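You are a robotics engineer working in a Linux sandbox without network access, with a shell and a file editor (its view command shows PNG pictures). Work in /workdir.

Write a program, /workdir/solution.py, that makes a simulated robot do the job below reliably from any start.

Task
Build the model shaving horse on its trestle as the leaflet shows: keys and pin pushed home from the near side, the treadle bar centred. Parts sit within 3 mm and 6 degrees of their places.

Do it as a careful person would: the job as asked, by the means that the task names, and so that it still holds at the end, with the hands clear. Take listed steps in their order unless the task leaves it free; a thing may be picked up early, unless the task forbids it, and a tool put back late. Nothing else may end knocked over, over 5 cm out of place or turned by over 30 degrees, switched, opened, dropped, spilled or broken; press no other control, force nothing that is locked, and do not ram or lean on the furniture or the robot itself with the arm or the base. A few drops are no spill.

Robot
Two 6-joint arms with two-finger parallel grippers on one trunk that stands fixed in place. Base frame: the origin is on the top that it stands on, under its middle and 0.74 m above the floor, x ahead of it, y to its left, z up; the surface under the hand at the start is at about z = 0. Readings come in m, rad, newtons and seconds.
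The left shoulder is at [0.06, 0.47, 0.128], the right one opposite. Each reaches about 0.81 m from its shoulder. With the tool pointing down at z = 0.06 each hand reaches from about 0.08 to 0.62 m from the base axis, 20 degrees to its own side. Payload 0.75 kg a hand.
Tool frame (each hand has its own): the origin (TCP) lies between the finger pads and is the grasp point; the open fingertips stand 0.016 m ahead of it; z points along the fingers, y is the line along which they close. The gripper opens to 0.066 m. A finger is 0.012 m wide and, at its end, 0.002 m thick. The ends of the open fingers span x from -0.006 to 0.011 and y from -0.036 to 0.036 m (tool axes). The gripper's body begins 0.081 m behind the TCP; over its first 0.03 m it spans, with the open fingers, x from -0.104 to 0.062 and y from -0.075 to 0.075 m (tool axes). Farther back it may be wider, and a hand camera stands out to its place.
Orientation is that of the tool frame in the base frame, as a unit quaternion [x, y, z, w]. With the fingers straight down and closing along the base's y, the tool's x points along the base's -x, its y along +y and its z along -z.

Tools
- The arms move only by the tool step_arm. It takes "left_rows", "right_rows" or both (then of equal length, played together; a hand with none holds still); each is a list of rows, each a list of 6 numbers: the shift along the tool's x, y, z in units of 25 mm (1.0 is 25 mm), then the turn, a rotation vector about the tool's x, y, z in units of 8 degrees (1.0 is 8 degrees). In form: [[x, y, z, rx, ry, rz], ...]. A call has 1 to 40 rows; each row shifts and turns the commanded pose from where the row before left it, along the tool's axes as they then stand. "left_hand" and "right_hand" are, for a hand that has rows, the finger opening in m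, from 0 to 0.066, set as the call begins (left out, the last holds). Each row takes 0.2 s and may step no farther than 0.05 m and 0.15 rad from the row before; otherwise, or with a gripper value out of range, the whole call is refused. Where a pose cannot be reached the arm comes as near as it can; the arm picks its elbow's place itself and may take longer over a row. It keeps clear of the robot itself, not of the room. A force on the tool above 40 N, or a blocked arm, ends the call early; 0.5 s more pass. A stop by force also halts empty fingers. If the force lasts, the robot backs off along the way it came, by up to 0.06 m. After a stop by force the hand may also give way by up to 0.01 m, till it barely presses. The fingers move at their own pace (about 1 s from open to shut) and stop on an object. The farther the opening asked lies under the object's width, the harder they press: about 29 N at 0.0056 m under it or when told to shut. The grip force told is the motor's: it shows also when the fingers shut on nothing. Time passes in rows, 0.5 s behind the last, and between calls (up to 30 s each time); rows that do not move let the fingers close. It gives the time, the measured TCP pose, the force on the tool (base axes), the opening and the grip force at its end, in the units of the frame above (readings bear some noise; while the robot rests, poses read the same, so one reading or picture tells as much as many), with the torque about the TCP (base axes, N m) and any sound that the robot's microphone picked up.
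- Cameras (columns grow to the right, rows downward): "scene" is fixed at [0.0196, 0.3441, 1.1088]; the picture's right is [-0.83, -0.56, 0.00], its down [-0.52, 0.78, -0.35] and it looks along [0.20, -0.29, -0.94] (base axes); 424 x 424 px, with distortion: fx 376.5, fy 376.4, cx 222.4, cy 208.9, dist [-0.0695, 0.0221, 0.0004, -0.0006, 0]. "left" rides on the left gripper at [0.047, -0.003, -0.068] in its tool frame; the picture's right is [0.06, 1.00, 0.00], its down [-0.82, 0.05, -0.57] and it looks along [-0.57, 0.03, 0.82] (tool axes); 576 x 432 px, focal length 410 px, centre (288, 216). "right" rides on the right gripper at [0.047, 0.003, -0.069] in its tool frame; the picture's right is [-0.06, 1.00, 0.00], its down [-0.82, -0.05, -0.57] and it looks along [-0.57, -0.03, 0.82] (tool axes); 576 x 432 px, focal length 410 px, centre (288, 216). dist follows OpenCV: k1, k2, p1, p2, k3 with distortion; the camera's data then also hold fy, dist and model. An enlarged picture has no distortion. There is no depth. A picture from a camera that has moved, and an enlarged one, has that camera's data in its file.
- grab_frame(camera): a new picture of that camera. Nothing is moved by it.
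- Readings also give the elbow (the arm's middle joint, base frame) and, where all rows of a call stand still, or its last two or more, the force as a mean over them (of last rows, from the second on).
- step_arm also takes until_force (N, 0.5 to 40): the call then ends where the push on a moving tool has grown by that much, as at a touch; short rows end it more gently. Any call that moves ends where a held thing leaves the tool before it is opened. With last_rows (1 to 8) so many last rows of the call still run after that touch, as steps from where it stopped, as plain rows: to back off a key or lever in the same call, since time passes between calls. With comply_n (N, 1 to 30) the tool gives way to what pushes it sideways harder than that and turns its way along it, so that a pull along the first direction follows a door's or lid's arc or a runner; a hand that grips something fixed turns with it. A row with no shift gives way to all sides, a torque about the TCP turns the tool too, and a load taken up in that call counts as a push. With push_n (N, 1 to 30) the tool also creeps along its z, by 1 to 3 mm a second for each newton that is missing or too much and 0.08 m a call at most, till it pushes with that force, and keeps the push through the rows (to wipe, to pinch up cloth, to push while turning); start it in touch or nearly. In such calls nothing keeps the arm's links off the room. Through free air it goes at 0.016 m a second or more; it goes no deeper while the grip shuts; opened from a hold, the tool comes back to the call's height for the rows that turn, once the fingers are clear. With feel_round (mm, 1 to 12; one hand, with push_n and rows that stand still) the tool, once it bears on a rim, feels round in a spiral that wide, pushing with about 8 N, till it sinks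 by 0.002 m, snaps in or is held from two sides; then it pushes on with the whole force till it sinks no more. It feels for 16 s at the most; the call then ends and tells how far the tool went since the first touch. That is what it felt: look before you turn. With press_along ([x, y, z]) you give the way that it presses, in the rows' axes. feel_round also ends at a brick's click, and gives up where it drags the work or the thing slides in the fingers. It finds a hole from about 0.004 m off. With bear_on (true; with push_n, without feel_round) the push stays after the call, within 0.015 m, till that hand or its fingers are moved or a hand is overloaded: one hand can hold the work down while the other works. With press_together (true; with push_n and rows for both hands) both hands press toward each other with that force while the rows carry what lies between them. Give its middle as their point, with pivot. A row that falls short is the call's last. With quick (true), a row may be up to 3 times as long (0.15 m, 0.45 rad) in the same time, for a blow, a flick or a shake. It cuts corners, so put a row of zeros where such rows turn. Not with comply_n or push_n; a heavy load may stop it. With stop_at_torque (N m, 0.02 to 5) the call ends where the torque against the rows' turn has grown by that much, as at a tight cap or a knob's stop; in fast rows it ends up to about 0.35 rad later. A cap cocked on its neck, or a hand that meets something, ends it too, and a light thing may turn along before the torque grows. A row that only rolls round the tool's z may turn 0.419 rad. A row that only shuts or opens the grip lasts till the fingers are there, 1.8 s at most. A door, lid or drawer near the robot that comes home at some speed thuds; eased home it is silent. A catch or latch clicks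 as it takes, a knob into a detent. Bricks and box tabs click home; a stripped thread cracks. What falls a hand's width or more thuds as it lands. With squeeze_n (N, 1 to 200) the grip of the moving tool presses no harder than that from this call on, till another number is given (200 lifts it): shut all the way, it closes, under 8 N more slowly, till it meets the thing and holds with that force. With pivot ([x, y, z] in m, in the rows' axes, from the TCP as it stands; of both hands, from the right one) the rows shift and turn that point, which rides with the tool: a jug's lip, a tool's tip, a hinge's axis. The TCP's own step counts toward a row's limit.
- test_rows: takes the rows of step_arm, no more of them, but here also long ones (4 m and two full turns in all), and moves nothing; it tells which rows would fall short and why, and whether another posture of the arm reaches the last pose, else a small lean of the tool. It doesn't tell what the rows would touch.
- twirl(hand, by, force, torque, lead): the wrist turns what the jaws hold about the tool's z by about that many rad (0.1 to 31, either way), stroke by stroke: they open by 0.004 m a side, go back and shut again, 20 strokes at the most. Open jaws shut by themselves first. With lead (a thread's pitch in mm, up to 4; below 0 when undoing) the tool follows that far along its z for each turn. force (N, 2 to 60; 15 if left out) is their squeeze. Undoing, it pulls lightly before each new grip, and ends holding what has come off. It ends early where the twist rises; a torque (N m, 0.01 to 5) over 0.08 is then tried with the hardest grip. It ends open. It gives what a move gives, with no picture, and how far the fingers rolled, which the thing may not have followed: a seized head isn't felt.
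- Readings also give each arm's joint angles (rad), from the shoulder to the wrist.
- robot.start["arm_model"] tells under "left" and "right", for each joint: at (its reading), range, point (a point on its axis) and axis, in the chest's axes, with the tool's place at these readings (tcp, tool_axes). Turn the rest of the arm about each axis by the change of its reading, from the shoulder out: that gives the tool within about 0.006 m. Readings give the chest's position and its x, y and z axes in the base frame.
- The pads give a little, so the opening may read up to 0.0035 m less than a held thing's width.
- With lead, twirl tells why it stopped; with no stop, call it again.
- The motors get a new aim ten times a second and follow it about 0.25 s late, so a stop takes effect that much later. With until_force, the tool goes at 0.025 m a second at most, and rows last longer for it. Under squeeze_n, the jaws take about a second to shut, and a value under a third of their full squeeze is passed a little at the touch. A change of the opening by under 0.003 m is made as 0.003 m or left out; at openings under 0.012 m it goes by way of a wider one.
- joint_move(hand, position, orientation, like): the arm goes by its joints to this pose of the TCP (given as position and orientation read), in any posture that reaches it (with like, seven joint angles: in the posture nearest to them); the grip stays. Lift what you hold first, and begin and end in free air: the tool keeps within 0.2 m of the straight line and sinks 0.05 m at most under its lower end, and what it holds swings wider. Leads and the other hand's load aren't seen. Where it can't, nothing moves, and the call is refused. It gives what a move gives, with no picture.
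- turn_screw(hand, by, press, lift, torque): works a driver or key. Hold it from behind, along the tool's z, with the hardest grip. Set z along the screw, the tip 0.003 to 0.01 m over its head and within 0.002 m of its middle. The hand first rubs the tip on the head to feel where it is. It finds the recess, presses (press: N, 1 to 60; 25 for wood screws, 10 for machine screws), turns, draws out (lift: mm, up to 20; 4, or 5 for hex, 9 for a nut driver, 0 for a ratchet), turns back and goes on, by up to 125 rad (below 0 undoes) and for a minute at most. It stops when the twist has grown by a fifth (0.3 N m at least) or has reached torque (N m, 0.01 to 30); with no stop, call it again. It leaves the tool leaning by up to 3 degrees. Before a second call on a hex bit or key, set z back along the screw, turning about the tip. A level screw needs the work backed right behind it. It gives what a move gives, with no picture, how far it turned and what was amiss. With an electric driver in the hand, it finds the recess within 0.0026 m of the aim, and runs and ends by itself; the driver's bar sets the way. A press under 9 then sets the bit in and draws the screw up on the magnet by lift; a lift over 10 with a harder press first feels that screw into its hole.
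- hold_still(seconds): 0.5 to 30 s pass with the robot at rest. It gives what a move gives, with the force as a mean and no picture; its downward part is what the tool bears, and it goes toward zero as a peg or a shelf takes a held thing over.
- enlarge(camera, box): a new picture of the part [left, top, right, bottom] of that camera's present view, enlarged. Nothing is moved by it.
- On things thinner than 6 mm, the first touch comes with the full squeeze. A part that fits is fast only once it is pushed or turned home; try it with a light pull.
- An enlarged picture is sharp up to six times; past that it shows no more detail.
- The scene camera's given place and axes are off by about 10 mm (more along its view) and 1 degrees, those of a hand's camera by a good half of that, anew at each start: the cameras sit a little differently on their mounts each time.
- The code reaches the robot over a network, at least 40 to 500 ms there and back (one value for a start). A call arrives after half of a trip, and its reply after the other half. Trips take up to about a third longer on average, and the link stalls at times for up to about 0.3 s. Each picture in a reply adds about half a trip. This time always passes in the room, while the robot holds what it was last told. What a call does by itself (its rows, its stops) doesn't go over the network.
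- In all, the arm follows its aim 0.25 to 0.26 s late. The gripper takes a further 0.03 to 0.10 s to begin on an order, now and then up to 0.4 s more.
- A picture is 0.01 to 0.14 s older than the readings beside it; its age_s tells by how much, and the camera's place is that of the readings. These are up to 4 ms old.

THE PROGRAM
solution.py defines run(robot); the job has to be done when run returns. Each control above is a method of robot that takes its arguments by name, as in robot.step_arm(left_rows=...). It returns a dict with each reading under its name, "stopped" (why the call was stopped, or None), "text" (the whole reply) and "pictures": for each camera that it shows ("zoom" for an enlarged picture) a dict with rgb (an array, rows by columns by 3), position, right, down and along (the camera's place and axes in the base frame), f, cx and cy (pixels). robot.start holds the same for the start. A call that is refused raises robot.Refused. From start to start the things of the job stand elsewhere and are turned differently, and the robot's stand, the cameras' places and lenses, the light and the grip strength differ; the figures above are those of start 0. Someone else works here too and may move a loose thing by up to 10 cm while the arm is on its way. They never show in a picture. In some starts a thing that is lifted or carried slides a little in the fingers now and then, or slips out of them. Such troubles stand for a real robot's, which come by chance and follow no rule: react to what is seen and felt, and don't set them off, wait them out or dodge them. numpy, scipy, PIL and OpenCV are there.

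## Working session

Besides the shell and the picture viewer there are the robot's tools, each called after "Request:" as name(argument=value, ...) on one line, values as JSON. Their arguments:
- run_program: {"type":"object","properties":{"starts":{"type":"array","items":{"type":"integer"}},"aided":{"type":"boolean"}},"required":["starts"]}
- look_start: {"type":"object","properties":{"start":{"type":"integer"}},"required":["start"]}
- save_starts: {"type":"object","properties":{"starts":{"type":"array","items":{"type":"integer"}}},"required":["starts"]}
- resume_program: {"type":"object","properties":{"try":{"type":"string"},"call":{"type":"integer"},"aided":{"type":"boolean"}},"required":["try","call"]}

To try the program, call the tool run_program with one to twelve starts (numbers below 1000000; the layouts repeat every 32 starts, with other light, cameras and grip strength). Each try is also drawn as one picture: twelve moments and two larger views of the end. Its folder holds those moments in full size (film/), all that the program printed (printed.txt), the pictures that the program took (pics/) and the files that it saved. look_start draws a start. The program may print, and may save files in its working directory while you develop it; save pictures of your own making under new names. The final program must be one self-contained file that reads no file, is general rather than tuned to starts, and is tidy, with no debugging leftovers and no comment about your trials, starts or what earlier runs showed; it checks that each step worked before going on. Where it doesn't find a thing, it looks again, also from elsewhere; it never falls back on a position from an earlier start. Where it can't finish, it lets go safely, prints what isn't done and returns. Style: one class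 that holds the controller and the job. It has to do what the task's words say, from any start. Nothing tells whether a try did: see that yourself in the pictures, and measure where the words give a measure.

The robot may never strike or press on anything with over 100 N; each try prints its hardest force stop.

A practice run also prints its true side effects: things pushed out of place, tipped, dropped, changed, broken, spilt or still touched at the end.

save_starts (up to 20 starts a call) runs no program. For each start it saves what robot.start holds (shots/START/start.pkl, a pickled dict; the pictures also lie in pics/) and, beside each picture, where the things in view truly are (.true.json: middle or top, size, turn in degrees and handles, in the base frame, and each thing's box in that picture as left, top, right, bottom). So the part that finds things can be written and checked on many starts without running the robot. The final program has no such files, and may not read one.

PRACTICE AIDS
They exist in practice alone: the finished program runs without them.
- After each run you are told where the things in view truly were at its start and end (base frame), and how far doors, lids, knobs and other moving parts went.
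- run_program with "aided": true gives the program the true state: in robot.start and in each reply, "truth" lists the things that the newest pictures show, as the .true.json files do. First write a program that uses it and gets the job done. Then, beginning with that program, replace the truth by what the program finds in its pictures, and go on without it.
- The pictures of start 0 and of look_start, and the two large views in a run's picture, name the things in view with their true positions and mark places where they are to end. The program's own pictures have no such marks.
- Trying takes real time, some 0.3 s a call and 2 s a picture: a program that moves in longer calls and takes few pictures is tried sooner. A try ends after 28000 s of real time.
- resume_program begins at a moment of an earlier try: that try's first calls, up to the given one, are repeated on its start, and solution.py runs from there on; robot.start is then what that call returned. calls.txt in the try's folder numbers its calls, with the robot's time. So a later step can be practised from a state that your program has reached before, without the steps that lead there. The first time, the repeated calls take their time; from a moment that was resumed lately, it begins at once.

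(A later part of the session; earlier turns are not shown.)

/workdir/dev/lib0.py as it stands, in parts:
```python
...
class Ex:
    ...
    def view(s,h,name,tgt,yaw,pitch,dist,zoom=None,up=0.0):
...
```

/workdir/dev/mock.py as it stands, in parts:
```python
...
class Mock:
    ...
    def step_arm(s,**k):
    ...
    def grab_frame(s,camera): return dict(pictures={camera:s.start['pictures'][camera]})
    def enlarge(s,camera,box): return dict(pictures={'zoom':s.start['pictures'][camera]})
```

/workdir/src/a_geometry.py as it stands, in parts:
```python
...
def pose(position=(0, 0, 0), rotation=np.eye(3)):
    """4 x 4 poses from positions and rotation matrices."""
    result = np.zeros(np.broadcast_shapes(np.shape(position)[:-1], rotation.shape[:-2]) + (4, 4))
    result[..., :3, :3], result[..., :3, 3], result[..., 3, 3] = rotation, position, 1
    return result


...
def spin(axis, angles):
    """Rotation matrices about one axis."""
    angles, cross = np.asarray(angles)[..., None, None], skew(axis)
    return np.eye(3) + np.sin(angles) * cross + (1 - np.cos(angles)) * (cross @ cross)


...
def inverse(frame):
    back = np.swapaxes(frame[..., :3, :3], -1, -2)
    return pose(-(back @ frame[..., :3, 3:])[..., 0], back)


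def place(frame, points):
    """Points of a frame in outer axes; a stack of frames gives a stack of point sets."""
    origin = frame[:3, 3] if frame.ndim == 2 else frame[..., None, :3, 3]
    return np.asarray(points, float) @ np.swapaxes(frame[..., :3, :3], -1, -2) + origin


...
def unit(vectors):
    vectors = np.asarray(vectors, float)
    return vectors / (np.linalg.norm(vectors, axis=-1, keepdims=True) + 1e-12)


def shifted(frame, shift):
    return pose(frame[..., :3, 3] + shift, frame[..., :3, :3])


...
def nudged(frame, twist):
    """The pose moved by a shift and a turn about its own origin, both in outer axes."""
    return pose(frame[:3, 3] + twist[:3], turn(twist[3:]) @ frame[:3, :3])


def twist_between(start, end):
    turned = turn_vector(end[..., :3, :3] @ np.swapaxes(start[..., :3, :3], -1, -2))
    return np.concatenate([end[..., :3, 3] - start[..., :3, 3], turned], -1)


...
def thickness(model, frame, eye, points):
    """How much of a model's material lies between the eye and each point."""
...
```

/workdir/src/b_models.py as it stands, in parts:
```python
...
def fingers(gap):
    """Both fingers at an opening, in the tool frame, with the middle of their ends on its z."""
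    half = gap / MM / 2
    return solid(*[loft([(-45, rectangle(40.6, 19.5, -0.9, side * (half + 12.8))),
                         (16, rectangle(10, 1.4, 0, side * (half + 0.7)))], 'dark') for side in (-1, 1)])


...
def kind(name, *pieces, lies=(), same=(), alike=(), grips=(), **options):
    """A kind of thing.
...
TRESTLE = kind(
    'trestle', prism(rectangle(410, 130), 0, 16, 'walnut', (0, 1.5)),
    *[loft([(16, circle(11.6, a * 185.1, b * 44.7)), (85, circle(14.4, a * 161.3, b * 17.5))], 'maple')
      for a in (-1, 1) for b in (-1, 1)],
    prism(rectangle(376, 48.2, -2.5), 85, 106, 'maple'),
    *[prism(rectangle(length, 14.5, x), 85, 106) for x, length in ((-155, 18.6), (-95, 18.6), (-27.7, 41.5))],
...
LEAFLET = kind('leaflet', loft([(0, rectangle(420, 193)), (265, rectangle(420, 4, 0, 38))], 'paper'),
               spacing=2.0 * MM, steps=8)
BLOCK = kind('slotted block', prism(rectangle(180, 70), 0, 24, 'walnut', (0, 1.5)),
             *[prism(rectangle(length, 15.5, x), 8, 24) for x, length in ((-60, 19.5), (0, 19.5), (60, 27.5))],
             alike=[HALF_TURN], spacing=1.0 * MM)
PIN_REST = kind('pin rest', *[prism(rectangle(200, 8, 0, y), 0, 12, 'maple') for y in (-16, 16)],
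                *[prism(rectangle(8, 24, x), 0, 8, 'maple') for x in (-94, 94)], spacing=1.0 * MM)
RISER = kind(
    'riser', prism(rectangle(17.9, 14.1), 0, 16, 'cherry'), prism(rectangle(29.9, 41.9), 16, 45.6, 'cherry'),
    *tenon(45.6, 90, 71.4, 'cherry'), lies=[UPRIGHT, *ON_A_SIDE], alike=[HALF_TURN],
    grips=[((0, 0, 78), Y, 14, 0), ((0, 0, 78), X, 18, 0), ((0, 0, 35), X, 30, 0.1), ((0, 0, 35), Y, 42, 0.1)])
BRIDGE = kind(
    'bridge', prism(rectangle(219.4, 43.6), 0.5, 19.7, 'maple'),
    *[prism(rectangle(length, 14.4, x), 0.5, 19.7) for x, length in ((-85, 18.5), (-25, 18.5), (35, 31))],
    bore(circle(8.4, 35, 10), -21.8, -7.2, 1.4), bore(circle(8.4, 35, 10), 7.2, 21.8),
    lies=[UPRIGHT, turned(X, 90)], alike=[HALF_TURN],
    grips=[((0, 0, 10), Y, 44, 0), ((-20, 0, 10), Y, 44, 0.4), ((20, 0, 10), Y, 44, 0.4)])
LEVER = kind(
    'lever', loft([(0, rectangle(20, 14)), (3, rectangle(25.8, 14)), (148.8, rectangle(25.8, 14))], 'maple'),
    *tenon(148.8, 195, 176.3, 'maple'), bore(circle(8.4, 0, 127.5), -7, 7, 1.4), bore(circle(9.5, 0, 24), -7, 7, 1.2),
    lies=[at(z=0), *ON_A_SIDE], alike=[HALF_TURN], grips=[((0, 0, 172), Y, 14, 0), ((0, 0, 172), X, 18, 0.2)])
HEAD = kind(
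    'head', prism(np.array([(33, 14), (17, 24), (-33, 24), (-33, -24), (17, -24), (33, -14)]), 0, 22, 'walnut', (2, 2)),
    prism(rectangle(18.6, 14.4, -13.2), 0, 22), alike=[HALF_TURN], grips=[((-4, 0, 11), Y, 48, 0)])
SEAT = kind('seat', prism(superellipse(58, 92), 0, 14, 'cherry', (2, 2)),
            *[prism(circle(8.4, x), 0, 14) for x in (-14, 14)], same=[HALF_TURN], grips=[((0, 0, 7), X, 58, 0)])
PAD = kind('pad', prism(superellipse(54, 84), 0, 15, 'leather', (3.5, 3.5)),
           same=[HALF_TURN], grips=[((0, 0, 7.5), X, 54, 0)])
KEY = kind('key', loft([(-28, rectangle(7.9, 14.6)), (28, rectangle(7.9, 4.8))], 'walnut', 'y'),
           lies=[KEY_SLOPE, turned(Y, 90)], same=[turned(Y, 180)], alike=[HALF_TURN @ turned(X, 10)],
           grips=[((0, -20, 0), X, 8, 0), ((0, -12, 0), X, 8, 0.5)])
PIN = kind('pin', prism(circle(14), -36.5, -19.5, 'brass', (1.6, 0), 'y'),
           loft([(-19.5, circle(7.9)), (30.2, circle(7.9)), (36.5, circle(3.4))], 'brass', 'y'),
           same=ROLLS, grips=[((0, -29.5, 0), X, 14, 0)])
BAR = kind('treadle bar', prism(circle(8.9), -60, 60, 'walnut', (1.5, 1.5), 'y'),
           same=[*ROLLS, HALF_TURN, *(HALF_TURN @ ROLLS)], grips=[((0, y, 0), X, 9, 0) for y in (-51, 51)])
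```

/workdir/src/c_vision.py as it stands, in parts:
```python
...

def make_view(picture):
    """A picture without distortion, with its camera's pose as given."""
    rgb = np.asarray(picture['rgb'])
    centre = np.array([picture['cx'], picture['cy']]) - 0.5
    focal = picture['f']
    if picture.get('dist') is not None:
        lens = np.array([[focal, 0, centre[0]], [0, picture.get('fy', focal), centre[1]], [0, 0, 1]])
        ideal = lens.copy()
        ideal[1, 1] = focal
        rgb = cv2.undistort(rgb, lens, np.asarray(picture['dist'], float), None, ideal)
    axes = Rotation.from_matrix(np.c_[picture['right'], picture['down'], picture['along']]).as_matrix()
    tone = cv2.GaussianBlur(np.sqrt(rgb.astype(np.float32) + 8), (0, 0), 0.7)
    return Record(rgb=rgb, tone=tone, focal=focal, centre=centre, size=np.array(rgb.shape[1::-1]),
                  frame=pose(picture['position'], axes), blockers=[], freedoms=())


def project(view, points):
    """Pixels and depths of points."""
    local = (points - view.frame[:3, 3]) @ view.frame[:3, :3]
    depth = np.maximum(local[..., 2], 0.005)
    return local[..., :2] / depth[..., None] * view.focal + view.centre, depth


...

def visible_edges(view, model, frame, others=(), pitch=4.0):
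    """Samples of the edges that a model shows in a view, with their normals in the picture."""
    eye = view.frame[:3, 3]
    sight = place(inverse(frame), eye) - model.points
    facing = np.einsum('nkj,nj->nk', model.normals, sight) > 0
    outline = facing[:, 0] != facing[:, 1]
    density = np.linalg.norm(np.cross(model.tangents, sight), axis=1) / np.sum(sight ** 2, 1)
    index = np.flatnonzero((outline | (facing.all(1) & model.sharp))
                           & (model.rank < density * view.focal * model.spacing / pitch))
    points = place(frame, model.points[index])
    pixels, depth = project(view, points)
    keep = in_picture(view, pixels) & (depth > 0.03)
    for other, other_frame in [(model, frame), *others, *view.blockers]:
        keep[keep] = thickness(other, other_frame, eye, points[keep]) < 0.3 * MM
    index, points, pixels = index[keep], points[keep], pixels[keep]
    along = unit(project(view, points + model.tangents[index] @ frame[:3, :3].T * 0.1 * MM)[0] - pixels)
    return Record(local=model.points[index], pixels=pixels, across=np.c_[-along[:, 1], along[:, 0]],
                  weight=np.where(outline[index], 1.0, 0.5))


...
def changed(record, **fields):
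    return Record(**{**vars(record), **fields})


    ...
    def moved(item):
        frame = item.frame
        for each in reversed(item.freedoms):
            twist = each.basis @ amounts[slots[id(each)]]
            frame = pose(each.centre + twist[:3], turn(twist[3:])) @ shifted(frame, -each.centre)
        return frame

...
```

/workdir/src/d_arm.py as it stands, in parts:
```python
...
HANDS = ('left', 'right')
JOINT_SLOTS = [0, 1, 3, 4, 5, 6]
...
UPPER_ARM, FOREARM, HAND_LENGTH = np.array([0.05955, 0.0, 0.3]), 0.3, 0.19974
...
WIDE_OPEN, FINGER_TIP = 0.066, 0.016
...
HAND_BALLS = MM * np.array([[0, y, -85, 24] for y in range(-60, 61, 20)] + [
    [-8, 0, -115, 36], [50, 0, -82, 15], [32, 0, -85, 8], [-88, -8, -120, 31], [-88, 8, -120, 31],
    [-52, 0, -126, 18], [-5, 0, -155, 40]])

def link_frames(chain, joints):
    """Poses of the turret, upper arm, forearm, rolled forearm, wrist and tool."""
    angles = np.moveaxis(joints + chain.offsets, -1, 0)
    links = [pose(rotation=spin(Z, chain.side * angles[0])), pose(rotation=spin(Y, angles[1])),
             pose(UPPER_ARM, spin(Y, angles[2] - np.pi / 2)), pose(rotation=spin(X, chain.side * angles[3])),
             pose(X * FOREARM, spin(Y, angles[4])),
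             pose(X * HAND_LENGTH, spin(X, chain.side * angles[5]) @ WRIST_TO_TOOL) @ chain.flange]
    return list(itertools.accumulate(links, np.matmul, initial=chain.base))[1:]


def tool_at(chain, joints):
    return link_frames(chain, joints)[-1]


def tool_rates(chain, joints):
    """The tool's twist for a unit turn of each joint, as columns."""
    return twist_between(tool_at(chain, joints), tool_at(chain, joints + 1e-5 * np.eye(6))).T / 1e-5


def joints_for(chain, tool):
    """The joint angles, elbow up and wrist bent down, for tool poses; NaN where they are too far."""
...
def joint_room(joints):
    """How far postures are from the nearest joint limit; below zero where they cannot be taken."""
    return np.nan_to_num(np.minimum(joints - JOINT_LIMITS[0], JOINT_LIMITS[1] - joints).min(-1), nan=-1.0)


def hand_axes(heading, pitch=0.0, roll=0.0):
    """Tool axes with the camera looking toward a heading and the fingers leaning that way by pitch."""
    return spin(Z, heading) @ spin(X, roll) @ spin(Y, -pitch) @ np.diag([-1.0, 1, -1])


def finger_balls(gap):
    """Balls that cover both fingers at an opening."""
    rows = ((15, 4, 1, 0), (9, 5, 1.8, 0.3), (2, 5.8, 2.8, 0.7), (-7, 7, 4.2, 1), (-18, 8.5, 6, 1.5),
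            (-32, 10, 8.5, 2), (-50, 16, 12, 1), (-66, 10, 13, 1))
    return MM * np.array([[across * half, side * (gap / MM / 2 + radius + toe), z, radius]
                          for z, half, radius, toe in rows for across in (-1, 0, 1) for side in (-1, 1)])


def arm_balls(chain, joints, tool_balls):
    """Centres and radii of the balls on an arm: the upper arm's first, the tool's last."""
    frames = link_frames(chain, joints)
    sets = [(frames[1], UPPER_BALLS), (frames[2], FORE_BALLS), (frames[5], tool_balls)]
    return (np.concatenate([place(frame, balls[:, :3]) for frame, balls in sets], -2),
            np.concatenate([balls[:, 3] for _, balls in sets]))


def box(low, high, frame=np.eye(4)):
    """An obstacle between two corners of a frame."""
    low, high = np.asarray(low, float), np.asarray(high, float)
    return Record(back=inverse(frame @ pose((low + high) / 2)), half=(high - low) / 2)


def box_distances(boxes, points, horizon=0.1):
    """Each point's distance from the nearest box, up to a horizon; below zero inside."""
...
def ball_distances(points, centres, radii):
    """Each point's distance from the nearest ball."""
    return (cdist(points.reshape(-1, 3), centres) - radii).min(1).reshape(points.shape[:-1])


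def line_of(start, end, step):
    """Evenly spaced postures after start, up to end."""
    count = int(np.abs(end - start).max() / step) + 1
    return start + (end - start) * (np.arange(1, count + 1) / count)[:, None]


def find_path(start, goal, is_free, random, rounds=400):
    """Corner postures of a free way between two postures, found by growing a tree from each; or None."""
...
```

```bash
cd /workdir; cat > src/f_class.py <<'E'


# ---------------------------------------------------------------- the controller and the job

class HorseBuilder:
    """Drives both arms, keeps track of where everything is, and builds the model."""

    def __init__(self, robot):
        self.robot = robot
        self.random = np.random.default_rng(0)
        self.arms = [self.new_arm(name, side) for name, side in zip(HANDS, (-1, 1))]
        self.things = [Record(kind=each, frame=None, state='loose') for each in KIT]
        self.trestle = self.things[0]
        self.walls = np.array([0.62, 0.555])
        self.unexplored = [box((-1, -2, 0), (2, 2, 0.2)), box((0.49, -2, 0), (2, 0.2, 0.27))]
        self.take_readings(robot.start, True)

    # ------------------------------------------------------------ moving

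    def new_arm(self, name, side):
        drawn = Record(side=side, base=pose((0.06, -side * 0.47, 0.128)), offsets=np.zeros(6), flange=np.eye(4))
        arm = Record(name=name, side=side, drawn=drawn, chain=changed(drawn, flange=at(x=3.3)), fix=np.eye(4),
                     load=None, way=np.ones(6), opening=WIDE_OPEN, sightings=[])
        arm.mount = inverse(read_tool(self.robot.start, name) @ arm.chain.flange) @ make_view(
            self.robot.start['pictures'][name]).frame
        return arm

    def take_readings(self, reply, reset):
        for arm in self.arms:
            tool, joints = read_tool(reply, arm.name), np.array(reply[f'{arm.name}_joint angles'])[JOINT_SLOTS]
            rates, miss = tool_rates(arm.drawn, joints)[:3], tool[:3, 3] - tool_at(arm.drawn, joints)[:3, 3]
            arm.joints = joints + rates.T @ np.linalg.solve(rates @ rates.T + 0.04 * np.eye(3), miss)
            arm.gap = reply[f'{arm.name}_finger_gap']
            if reset:
                arm.command, arm.aim = tool, arm.joints

    @staticmethod
    def tool(arm):
        """Where an arm's tool truly is, as far as is known."""
        return arm.fix @ tool_at(arm.chain, arm.joints)

    @staticmethod
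    def posture(arm, tool):
        return joints_for(arm.chain, inverse(arm.fix) @ tool)

    def other(self, arm):
        return self.arms[arm is self.arms[0]]

    @staticmethod
    def lag(arm, joints):
        """By how much friction and weight leave each joint off its command, the way that it last moved."""
        reach = np.linalg.norm(place(inverse(arm.drawn.base) @ tool_at(arm.drawn, joints), -0.08 * Z)[:2])
        return np.where(arm.way < 0, [0.003, 0.012 + 0.06 * reach, 0.015, 0.003, 0.003, 0.003],
                        [-0.003, 0.002, -0.004, -0.003, -0.003, -0.003])

    def follow(self, arm, postures, opening=None, rest=2, **options):
        """Lead an arm through postures, one to a row, allowing for its joints' friction; gives why it stopped."""
        rows = []
        for joints in postures:
            change = joints - arm.aim
            arm.way = np.where(np.abs(change) > 1e-4, np.sign(change), arm.way)
            arm.aim = joints
            twist = twist_between(arm.command, tool_at(arm.drawn, joints - self.lag(arm, joints)))
            count = int(max(np.linalg.norm(twist[:3]) / 0.049, np.linalg.norm(twist[3:]) / 0.147)) + 1
            for _ in range(count):
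                back = arm.command[:3, :3].T
                rows.append(np.r_[back @ twist[:3] / 0.025, back @ twist[3:] / (8 * DEG)] / count)
                arm.command = nudged(arm.command, twist / count)
        rows += [np.zeros(6)] * rest
        if opening is not None:
            arm.opening = options[f'{arm.name}_hand'] = float(np.clip(opening, 0, WIDE_OPEN))
        for batch in np.array_split(rows, (len(rows) + 39) // 40):
            reply = self.robot.step_arm(**{f'{arm.name}_rows': batch.tolist()}, **options)
            self.take_readings(reply, bool(reply['stopped']))
            if reply['stopped']:
                return reply['stopped']
            if 'out of reach' in reply['text']:
                self.renew_command(arm)
                return 'out of reach'
        return None

    def set_fingers(self, arm, opening, **options):
        self.follow(arm, [], opening, 7, **options)

    def renew_command(self, arm):
        """Command an arm to where it is, so that its command is known again."""
        arm.aim, arm.command = arm.joints, tool_at(arm.drawn, arm.joints - self.lag(arm, arm.joints))
        try:
            self.take_readings(self.robot.joint_move(
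                hand=arm.name, position=arm.command[:3, 3].tolist(),
                orientation=Rotation.from_matrix(arm.command[:3, :3]).as_quat().tolist()), False)
        except self.robot.Refused:
            pass

    def standing(self, without=()):
        """The things whose places are known and that are not in a hand."""
        return [thing for thing in self.things
                if thing.frame is not None and thing.state != 'held' and not any(thing is t for t in without)]

    def obstacles(self, without=()):
        """Boxes for the room, the robot's fixed parts and the things that stand about."""
        front, left = self.walls
        boxes = [box((-2, -2, -1), (2, 2, 0)), box((front, -2, 0), (2, 2, 2)), box((-2, left, 0), (2, 2, 2)),
                 box((-0.02, -0.02, 0), (0.02, 0.02, 1)), box((-0.05, -0.05, 0), (0.05, 0.05, 0.07)),
                 box((0.35, -2, 0), (2, -0.62, 0.3)), box((-1, -2, 0), (2, -0.6, 0.06)), *self.unexplored]
        boxes += [box((-0.14, -0.09, -0.128), (0.09, 0.09, -0.04), arm.drawn.base) for arm in self.arms]
        return boxes + [box(*ends, thing.frame) for thing in self.standing(without) for ends in thing.kind.model.bounds]

    @staticmethod
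    def tool_balls(arm, gap=None):
        balls = [HAND_BALLS, finger_balls(arm.gap if gap is None else gap)]
        return np.concatenate(balls)

    def room(self, arm, postures, boxes, tool_balls):
        """The least distance between an arm and anything else, for each posture."""
        centres, radii = arm_balls(arm.chain, postures, tool_balls)
        other = self.other(arm)
        beside = ball_distances(centres, *arm_balls(other.chain, other.joints, self.tool_balls(other))) - 0.015
        own = np.linalg.norm(centres[..., -len(tool_balls):, None, :] - centres[..., None, :3, :], axis=-1).min(-1) - 0.05
        return np.minimum((np.minimum(box_distances(boxes, centres), beside) - radii).min(-1),
                          (own - tool_balls[:, 3]).min(-1))

    def travel(self, arm, goal, opening=None, step=0.08):
        """Take an arm to a posture through free air; tells whether it got there."""
        boxes, balls = self.obstacles(), self.tool_balls(arm)
        ends = np.array([arm.joints, goal])
        rooms = self.room(arm, ends, boxes, balls)

        def is_free(postures):
            nearness = np.abs(postures[:, None] - ends).max(-1)
            wanted = np.minimum(0.025, (rooms - 0.003 + 0.06 * nearness).min(1))
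            return (self.room(arm, postures, boxes, balls) > wanted) & (wrist_radius(postures) > 0.1)

        path = find_path(arm.joints, goal, is_free, self.random)
        if path is None:
            return False
        arm.aim, arm.fix = arm.joints, np.eye(4)
        return not self.follow(arm, np.concatenate([line_of(a, b, step) for a, b in zip([arm.joints] + path, path)]), opening)

    def park(self, arm):
        return self.travel(arm, joints_for(arm.chain, pose((0.33, -arm.side * 0.38, 0.33), hand_axes(arm.side * 20 * DEG))))

    # ------------------------------------------------------------ looking

    def look(self, arm, point=None, radius=None):
        """A view from an arm's camera, enlarged to a ball round a point if one is given."""
        camera = self.tool(arm) @ arm.mount
        if point is None:
            picture = self.robot.grab_frame(camera=arm.name)['pictures'][arm.name]
        else:
            whole = Record(frame=camera, **lens_of(self.robot.start['pictures'][arm.name]))
            pixel, depth = project(whole, point)
            half = np.clip(radius / depth * whole.focal / whole.size[1], 1 / 12, 0.5) * whole.size
            pixel = np.clip(pixel, half, whole.size - half)
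            picture = self.robot.enlarge(camera=arm.name, box=[int(v) for v in (*(pixel - half), *(pixel + half))])
            picture = picture['pictures']['zoom']
        other = self.other(arm)
        return changed(make_view(picture), frame=camera, arm=arm, joints=arm.joints,
                       blockers=[(fingers(each.gap), self.tool(each)) for each in self.arms],
                       balls=arm_balls(other.chain, other.joints, HAND_BALLS))

    def viewpoints(self, arm, point, grid, margin=0.025):
        """Which of the rows of heading, dip, distance and roll let an arm's camera face a point, and their postures."""
        axes = spin(Z, grid[:, 0]) @ spin(Y, grid[:, 1]) @ spin(X, grid[:, 3])
        cameras = pose(point - axes[:, :, 0] * grid[:, 2:3], axes @ np.c_[Y, Z, X] @ spin(X, -5 * DEG))
        postures = joints_for(arm.chain, cameras @ inverse(arm.mount))
        keep = (joint_room(postures) > 0) & (wrist_radius(postures) > 0.11)
        keep[keep] = self.room(arm, postures[keep], self.obstacles(), self.tool_balls(arm)) > margin
        return grid[keep], postures[keep]

    def watch(self, arm, point, dip, distance, swing=0.0, roll=0.0):
        """Point an arm's camera at a point, as nearly in the wished way as there is room for."""
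        heading = np.arctan2(*(point - arm.drawn.base[:3, 3])[1::-1]) + swing
        offsets = np.array(list(itertools.product(np.arange(-60, 61, 20) * DEG, np.arange(-30, 31, 10) * DEG,
                                                  distance * np.array([0, -0.15, 0.15, 0.35]), np.array([0, -30, 30]) * DEG)))
        wish = np.array([heading, dip, distance, roll])
        grid, postures = self.viewpoints(arm, point, wish + offsets)
        costs = np.abs(grid - wish) @ [0.6, 1, 1 / distance, 0.3]
        return any(self.travel(arm, postures[k]) for k in np.argsort(costs)[:3])
E
python3 - <<'E'
import re
p='/workdir/src/d_arm.py'; s=open(p).read()
s=s.replace('''def link_frames(''','''def read_tool(reply, hand):
    return pose(reply[f'{hand}_position'], Rotation.from_quat(reply[f'{hand}_orientation']).as_matrix())


def link_frames(''',1)
s=s.replace('''def hand_axes(''','''def wrist_radius(joints):
    """How far the wrist stands out from the turret's axis."""
    lean, bend = joints[..., 1], joints[..., 2]
    return UPPER_ARM[0] * np.cos(lean) + UPPER_ARM[2] * np.sin(lean) + FOREARM * np.sin(lean + bend)


def hand_axes(''',1)
open(p,'w').write(s)
p='/workdir/src/c_vision.py'; s=open(p).read()
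old=s[s.index('def make_view'):s.index('def project')]
new='''def lens_of(picture):
    return dict(focal=picture['f'], centre=np.array([picture['cx'], picture['cy']]) - 0.5,
                size=np.array(np.shape(picture['rgb'])[1::-1]))


def make_view(picture):
    """A hand camera's picture, with the camera's pose as given."""
    rgb = np.asarray(picture['rgb'])
    axes = Rotation.from_matrix(np.c_[picture['right'], picture['down'], picture['along']]).as_matrix()
    return Record(rgb=rgb, tone=cv2.GaussianBlur(np.sqrt(rgb.astype(np.float32) + 8), (0, 0), 0.7), **lens_of(picture),
                  frame=pose(picture['position'], axes), blockers=[], balls=None, freedoms=())


'''
s=s.replace(old,new)
s=s.replace('''        keep[keep] = thickness(other, other_frame, eye, points[keep]) < 0.3 * MM
''','''        keep[keep] = thickness(other, other_frame, eye, points[keep]) < 0.3 * MM
    if view.balls:
        keep[keep] = in_sight(eye, points[keep], *view.balls)
''')
s=s.replace('''def visible_edges(''','''def in_sight(eye, points, centres, radii):
    """Which points no ball hides from the eye."""
    lengths = np.linalg.norm(points - eye, axis=1)[:, None]
    along = unit(points - eye) @ (centres - eye).T
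    nearest = np.clip(along, 0, lengths)
    return np.all(np.sum((centres - eye) ** 2, 1) - 2 * along * nearest + nearest ** 2 > radii ** 2, 1)


def visible_edges(''',1)
open(p,'w').write(s)
p='/workdir/src/b_models.py'; s=open(p).read()
s+='''KIT = (TRESTLE, LEAFLET, BRIDGE, BLOCK, PIN_REST, LEVER, SEAT, HEAD, PAD, RISER, RISER, BAR, PIN, KEY, KEY, KEY)
'''
open(p,'w').write(s)
E
cat > dev/ex3.py <<'E'
from core import *
class Spy:
    """logs every call"""
    def __init__(s,robot):
        s._r=robot; s.start=robot.start; s.Refused=robot.Refused; s.log=open('log.txt','w'); s.calls=[]; s.truth={}; s.note(robot.start); s.t0=time.time()
    def note(s,r):
        s.last=r.get('truth') or []
    def p(s,*a): print(f'[{len(s.calls)} {time.time()-s.t0:.0f}s]',*a,file=s.log); s.log.flush()
    def __getattr__(s,n):
        def f(**k):
            r=getattr(s._r,n)(**k)
            s.calls.append((n,k,{a:b for a,b in r.items() if a not in('pictures','truth')}))
            if r.get('truth'): s.note(r)
            if r.get('stopped'): s.p('STOP',r['stopped'])
            if 'out of reach' in r.get('text','') or 'leant' in r.get('text',''): s.p('SHORT',[l for l in r['text'].split('\n') if 'reach' in l or 'leant' in l])
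            return r
        return f
E
cat > solution.py <<'E'
import sys; sys.path.insert(0,'/workdir/dev')
from ex3 import *
def run(robot):
    e=HorseBuilder(Spy(robot)); p=e.robot.p; out=[]
    tr=[t for t in robot.start['truth'] if 'trestle' in t['name']][0]; c=np.array(tr['centre'])
    def shot(a,tag):
        v=e.look(a); out.append(dict(tag=tag,arm=a.name,rgb=v.rgb,q=[x.joints for x in e.arms],gap=[x.gap for x in e.arms],truth=e.robot.last))
    try:
        for a in e.arms: e.renew_command(a)
        for a in e.arms:
            up=shifted(e.tool(a),Z*0.07); e.follow(a,line_of(a.joints,e.posture(a,up),0.05))
        for a in e.arms: p('park',e.park(a))
        for a in e.arms:
            for x,y in ((0.3,0.4),(0.53,0.42),(0.53,0.14),(0.33,0.0),(0.14,0.17)):
                ok=e.watch(a,np.array([x,-a.side*y,0.0]),80*DEG,0.42); p(a.name,x,y,ok,a.joints,(e.tool(a)@a.mount)[:3,2:].T.ravel())
                if ok: shot(a,'survey')
                if x==0.3:
                    for g in (0.04,0.012): e.set_fingers(a,g); shot(a,'finger')
                    e.set_fingers(a,0.066)
            for dip,d,sw,ro,dy in ((80,.33,0,0,0.08),(50,.38,30,40,0.08),(50,.38,-30,-40,0.0),(90,.3,0,70,-0.03),(70,.3,0,-70,0.05),(35,.45,0,0,0.0)):
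                ok=e.watch(a,c+[0,-a.side*dy,0],dip*DEG,d,sw*DEG,ro*DEG); p(a.name,dip,ok,a.joints,(e.tool(a)@a.mount)[:3,2:].T.ravel())
                if ok: shot(a,'trestle')
            e.park(a)
    finally: pickle.dump(dict(shots=out,start=robot.start),open('survey.pkl','wb'))
E
cat > /tmp/v.py <<'E'
import sys; sys.path.insert(0,'/workdir/dev'); sys.path.insert(0,'/workdir')
from mock import *
import solution
m=Mock(3)
def step(**k):
    r=Mock.step_arm(m,**k)
    for h,side in zip(HANDS,(-1,1)):
        d=Record(side=side, base=pose((0.06, -side * 0.47, 0.128)), offsets=np.zeros(6), flange=np.eye(4))
        q=np.zeros(7); q[JOINT_SLOTS]=joints_for(d,m.T[h]); m.st[h+'_joint angles']=list(q)
    return dict(m.st,stopped=None,text='')
m.step_arm=step; m.joint_move=lambda **k: dict(m.st,stopped=None,text='')
solution.run(m); print(open('log.txt').read(),m.n,m.rows)
E
cd /tmp; timeout 200 python3 /tmp/v.py
```

```text
[4 1s] park False
[4 2s] park False
[4 2s] left 0.3 0.4 False [ 0.882   0.2236  0.9711 -0.002   1.9394  0.8824] [ 0.5778  0.0318 -0.8156  0.2712  0.1556  0.3867]
[9 2s] left 0.53 0.42 False [ 0.882   0.2236  0.9711 -0.002   1.9394  0.8824] [ 0.5778  0.0318 -0.8156  0.2712  0.1556  0.3867]
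[9 2s] left 0.53 0.14 False [ 0.882   0.2236  0.9711 -0.002   1.9394  0.8824] [ 0.5778  0.0318 -0.8156  0.2712  0.1556  0.3867]
[9 2s] left 0.33 0.0 False [ 0.882   0.2236  0.9711 -0.002   1.9394  0.8824] [ 0.5778  0.0318 -0.8156  0.2712  0.1556  0.3867]
[9 2s] left 0.14 0.17 False [ 0.882   0.2236  0.9711 -0.002   1.9394  0.8824] [ 0.5778  0.0318 -0.8156  0.2712  0.1556  0.3867]
[9 2s] left 80 False [ 0.882   0.2236  0.9711 -0.002   1.9394  0.8824] [ 0.5778  0.0318 -0.8156  0.2712  0.1556  0.3867]
[9 2s] left 50 False [ 0.882   0.2236  0.9711 -0.002   1.9394  0.8824] [ 0.5778  0.0318 -0.8156  0.2712  0.1556  0.3867]
[9 2s] left 50 False [ 0.882   0.2236  0.9711 -0.002   1.9394  0.8824] [ 0.5778  0.0318 -0.8156  0.2712  0.1556  0.3867]
[9 2s] left 90 False [ 0.882   0.2236  0.9711 -0.002   1.9394  0.8824] [ 0.5778  0.0318 -0.8156  0.2712  0.1556  0.3867]
[9 2s] left 70 False [ 0.882   0.2236  0.9711 -0.002   1.9394  0.8824] [ 0.5778  0.0318 -0.8156  0.2712  0.1556  0.3867]
[9 2s] left 35 False [ 0.882   0.2236  0.9711 -0.002   1.9394  0.8824] [ 0.5778  0.0318 -0.8156  0.2712  0.1556  0.3867]
[9 3s] right 0.3 0.4 False [ 0.9144  0.4791  0.5704 -0.0054  2.083   0.9103] [ 0.5816 -0.03   -0.8129  0.2886 -0.1105  0.3845]
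[14 3s] right 0.53 0.42 False [ 0.9144  0.4791  0.5704 -0.0054  2.083   0.9103] [ 0.5816 -0.03   -0.8129  0.2886 -0.1105  0.3845]
[14 3s] right 0.53 0.14 False [ 0.9144  0.4791  0.5704 -0.0054  2.083   0.9103] [ 0.5816 -0.03   -0.8129  0.2886 -0.1105  0.3845]
[14 3s] right 0.33 0.0 False [ 0.9144  0.4791  0.5704 -0.0054  2.083   0.9103] [ 0.5816 -0.03   -0.8129  0.2886 -0.1105  0.3845]
[14 3s] right 0.14 0.17 False [ 0.9144  0.4791  0.5704 -0.0054  2.083   0.9103] [ 0.5816 -0.03   -0.8129  0.2886 -0.1105  0.3845]
[14 3s] right 80 False [ 0.9144  0.4791  0.5704 -0.0054  2.083   0.9103] [ 0.5816 -0.03   -0.8129  0.2886 -0.1105  0.3845]
[14 3s] right 50 False [ 0.9144  0.4791  0.5704 -0.0054  2.083   0.9103] [ 0.5816 -0.03   -0.8129  0.2886 -0.1105  0.3845]
[14 3s] right 50 False [ 0.9144  0.4791  0.5704 -0.0054  2.083   0.9103] [ 0.5816 -0.03   -0.8129  0.2886 -0.1105  0.3845]
[14 3s] right 90 False [ 0.9144  0.4791  0.5704 -0.0054  2.083   0.9103] [ 0.5816 -0.03   -0.8129  0.2886 -0.1105  0.3845]
[14 3s] right 70 False [ 0.9144  0.4791  0.5704 -0.0054  2.083   0.9103] [ 0.5816 -0.03   -0.8129  0.2886 -0.1105  0.3845]
[14 3s] right 35 False [ 0.9144  0.4791  0.5704 -0.0054  2.083   0.9103] [ 0.5816 -0.03   -0.8129  0.2886 -0.1105  0.3845]
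 8 63
```

```bash
cd /workdir; python3 - <<'E'
p='/workdir/src/f_class.py'; s=open(p).read()
s=s.replace("[box((-1, -2, 0), (2, 2, 0.2)), box((0.49, -2, 0), (2, 0.2, 0.27))]","[box((0.2, -2, 0), (2, 2, 0.2)), box((-1, -0.33, 0), (2, 0.33, 0.2)),\n                           box((0.49, -2, 0), (2, 0.2, 0.27))]")
s=s.replace("hand_axes(arm.side * 20 * DEG))))","hand_axes(arm.side * 20 * DEG, 25 * DEG))))")
s=s.replace("np.array([0, -30, 30]) * DEG)))","np.arange(-150, 181, 30) * DEG)))")
s=s.replace("[0.6, 1, 1 / distance, 0.3]","[0.4, 1, 1 / distance, 0.12]")
open(p,'w').write(s)
E
cd /tmp; timeout 200 python3 /tmp/v.py
```

```text
[5 0s] park True
[6 0s] park True
[7 0s] left 0.3 0.4 True [ 0.0752 -0.3571  1.6333  0.3405  2.089   0.7176] [ 0.2456  0.0562 -0.9678  0.2267  0.3948  0.4127]
[14 0s] left 0.53 0.42 True [ 0.108   0.1904  1.0062 -0.0002  2.0982 -0.0603] [ 0.4396 -0.0471 -0.897   0.3871  0.4352  0.3991]
[16 0s] left 0.53 0.14 True [ 0.8201  0.3612  0.83   -0.537   1.5695 -2.0082] [ 0.0851 -0.1489 -0.9852  0.4701  0.182   0.4215]
[19 0s] left 0.33 0.0 True [0.8228 0.5358 0.5022 0.5994 1.9707 1.5078] [ 0.1761 -0.1194 -0.9771  0.2922  0.0642  0.4189]
[21 0s] left 0.14 0.17 True [ 1.18   -0.0819  1.5442  0.0963  2.02   -0.0149] [ 0.038  -0.2723 -0.9615  0.1437  0.2386  0.3574]
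[23 1s] left 80 True [0.7046 0.3855 0.8127 0.4786 2.0704 0.9463] [ 0.2082 -0.1353 -0.9687  0.3083  0.152   0.3939]
[25 1s] left 50 True [ 1.1673  0.0081  1.2047 -0.0802  1.9469  0.5365] [ 0.5412 -0.2576 -0.8005  0.1635  0.1851  0.4013]
[27 1s] left 50 True [ 0.5328  0.1392  1.2318  0.4299  1.8715 -0.3658] [ 0.0916 -0.6927 -0.7154  0.3334  0.2701  0.355 ]
[29 1s] left 90 True [ 1.2002  0.5551  0.6489 -0.4553  1.6211 -2.26  ] [-0.0681 -0.0032 -0.9977  0.3423 -0.0051  0.3715]
[32 1s] left 70 True [0.6953 0.1006 1.35   0.5122 1.6292 0.8628] [ 0.3073 -0.2715 -0.9121  0.2779  0.1648  0.3586]
[34 1s] left 35 True [ 0.0772 -0.2748  1.8763  0.7564  1.7796 -0.4562] [ 0.2707 -0.8092 -0.5214  0.2584  0.3863  0.3267]
[37 1s] right 0.3 0.4 True [-0.1266 -0.3757  1.6561  0.4327  2.083   0.7089] [ 0.2477 -0.0102 -0.9688  0.2304 -0.421   0.4162]
[44 1s] right 0.53 0.42 True [-0.1707  0.1855  1.0633  0.5767  1.8115  1.3518] [ 0.2051 -0.0666 -0.9765  0.4584 -0.4292  0.419 ]
[47 1s] right 0.53 0.14 True [ 0.8234  0.3526  0.8669 -0.5378  1.5612 -2.0017] [ 0.0715  0.1361 -0.9881  0.4707 -0.1815  0.4147]
[50 1s] right 0.33 0.0 True [0.8124 0.5461 0.4865 0.6044 1.9786 1.5074] [ 0.1761  0.1192 -0.9771  0.2948 -0.0657  0.4186]
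[52 1s] right 0.14 0.17 True [ 0.9879 -0.2217  1.5109  0.432   2.0364  0.775 ] [ 0.1481  0.2094 -0.9665  0.1173 -0.2479  0.4172]
[54 1s] right 80 True [0.724  0.3389 0.9211 0.5663 1.7886 1.3657] [ 0.1874  0.1098 -0.9761  0.312  -0.1034  0.3944]
[56 1s] right 50 True [ 0.4735  0.0335  1.3277  0.4183  1.87   -0.4024] [ 0.1305  0.6949 -0.7072  0.3189 -0.304   0.3641]
[58 1s] right 50 True [ 1.2771  0.0445  1.298  -0.0149  1.5119  0.9748] [ 0.6326  0.3434 -0.6942  0.1323 -0.0973  0.3593]
[60 1s] right 90 True [0.9958 0.599  0.5721 0.2102 1.4618 2.6851] [ 0.0004 -0.0648 -0.9979  0.3449  0.0534  0.372 ]
[63 2s] right 70 True [ 1.2394  0.2471  1.147  -0.5227  1.6696 -1.0278] [ 0.1449  0.384  -0.9119  0.2849 -0.1201  0.3609]
[65 2s] right 35 True [ 1.0526 -0.5804  1.9772 -0.0029  1.2791 -0.0541] [ 0.4409  0.763  -0.4728  0.1587 -0.2998  0.3247]
 39 645
```

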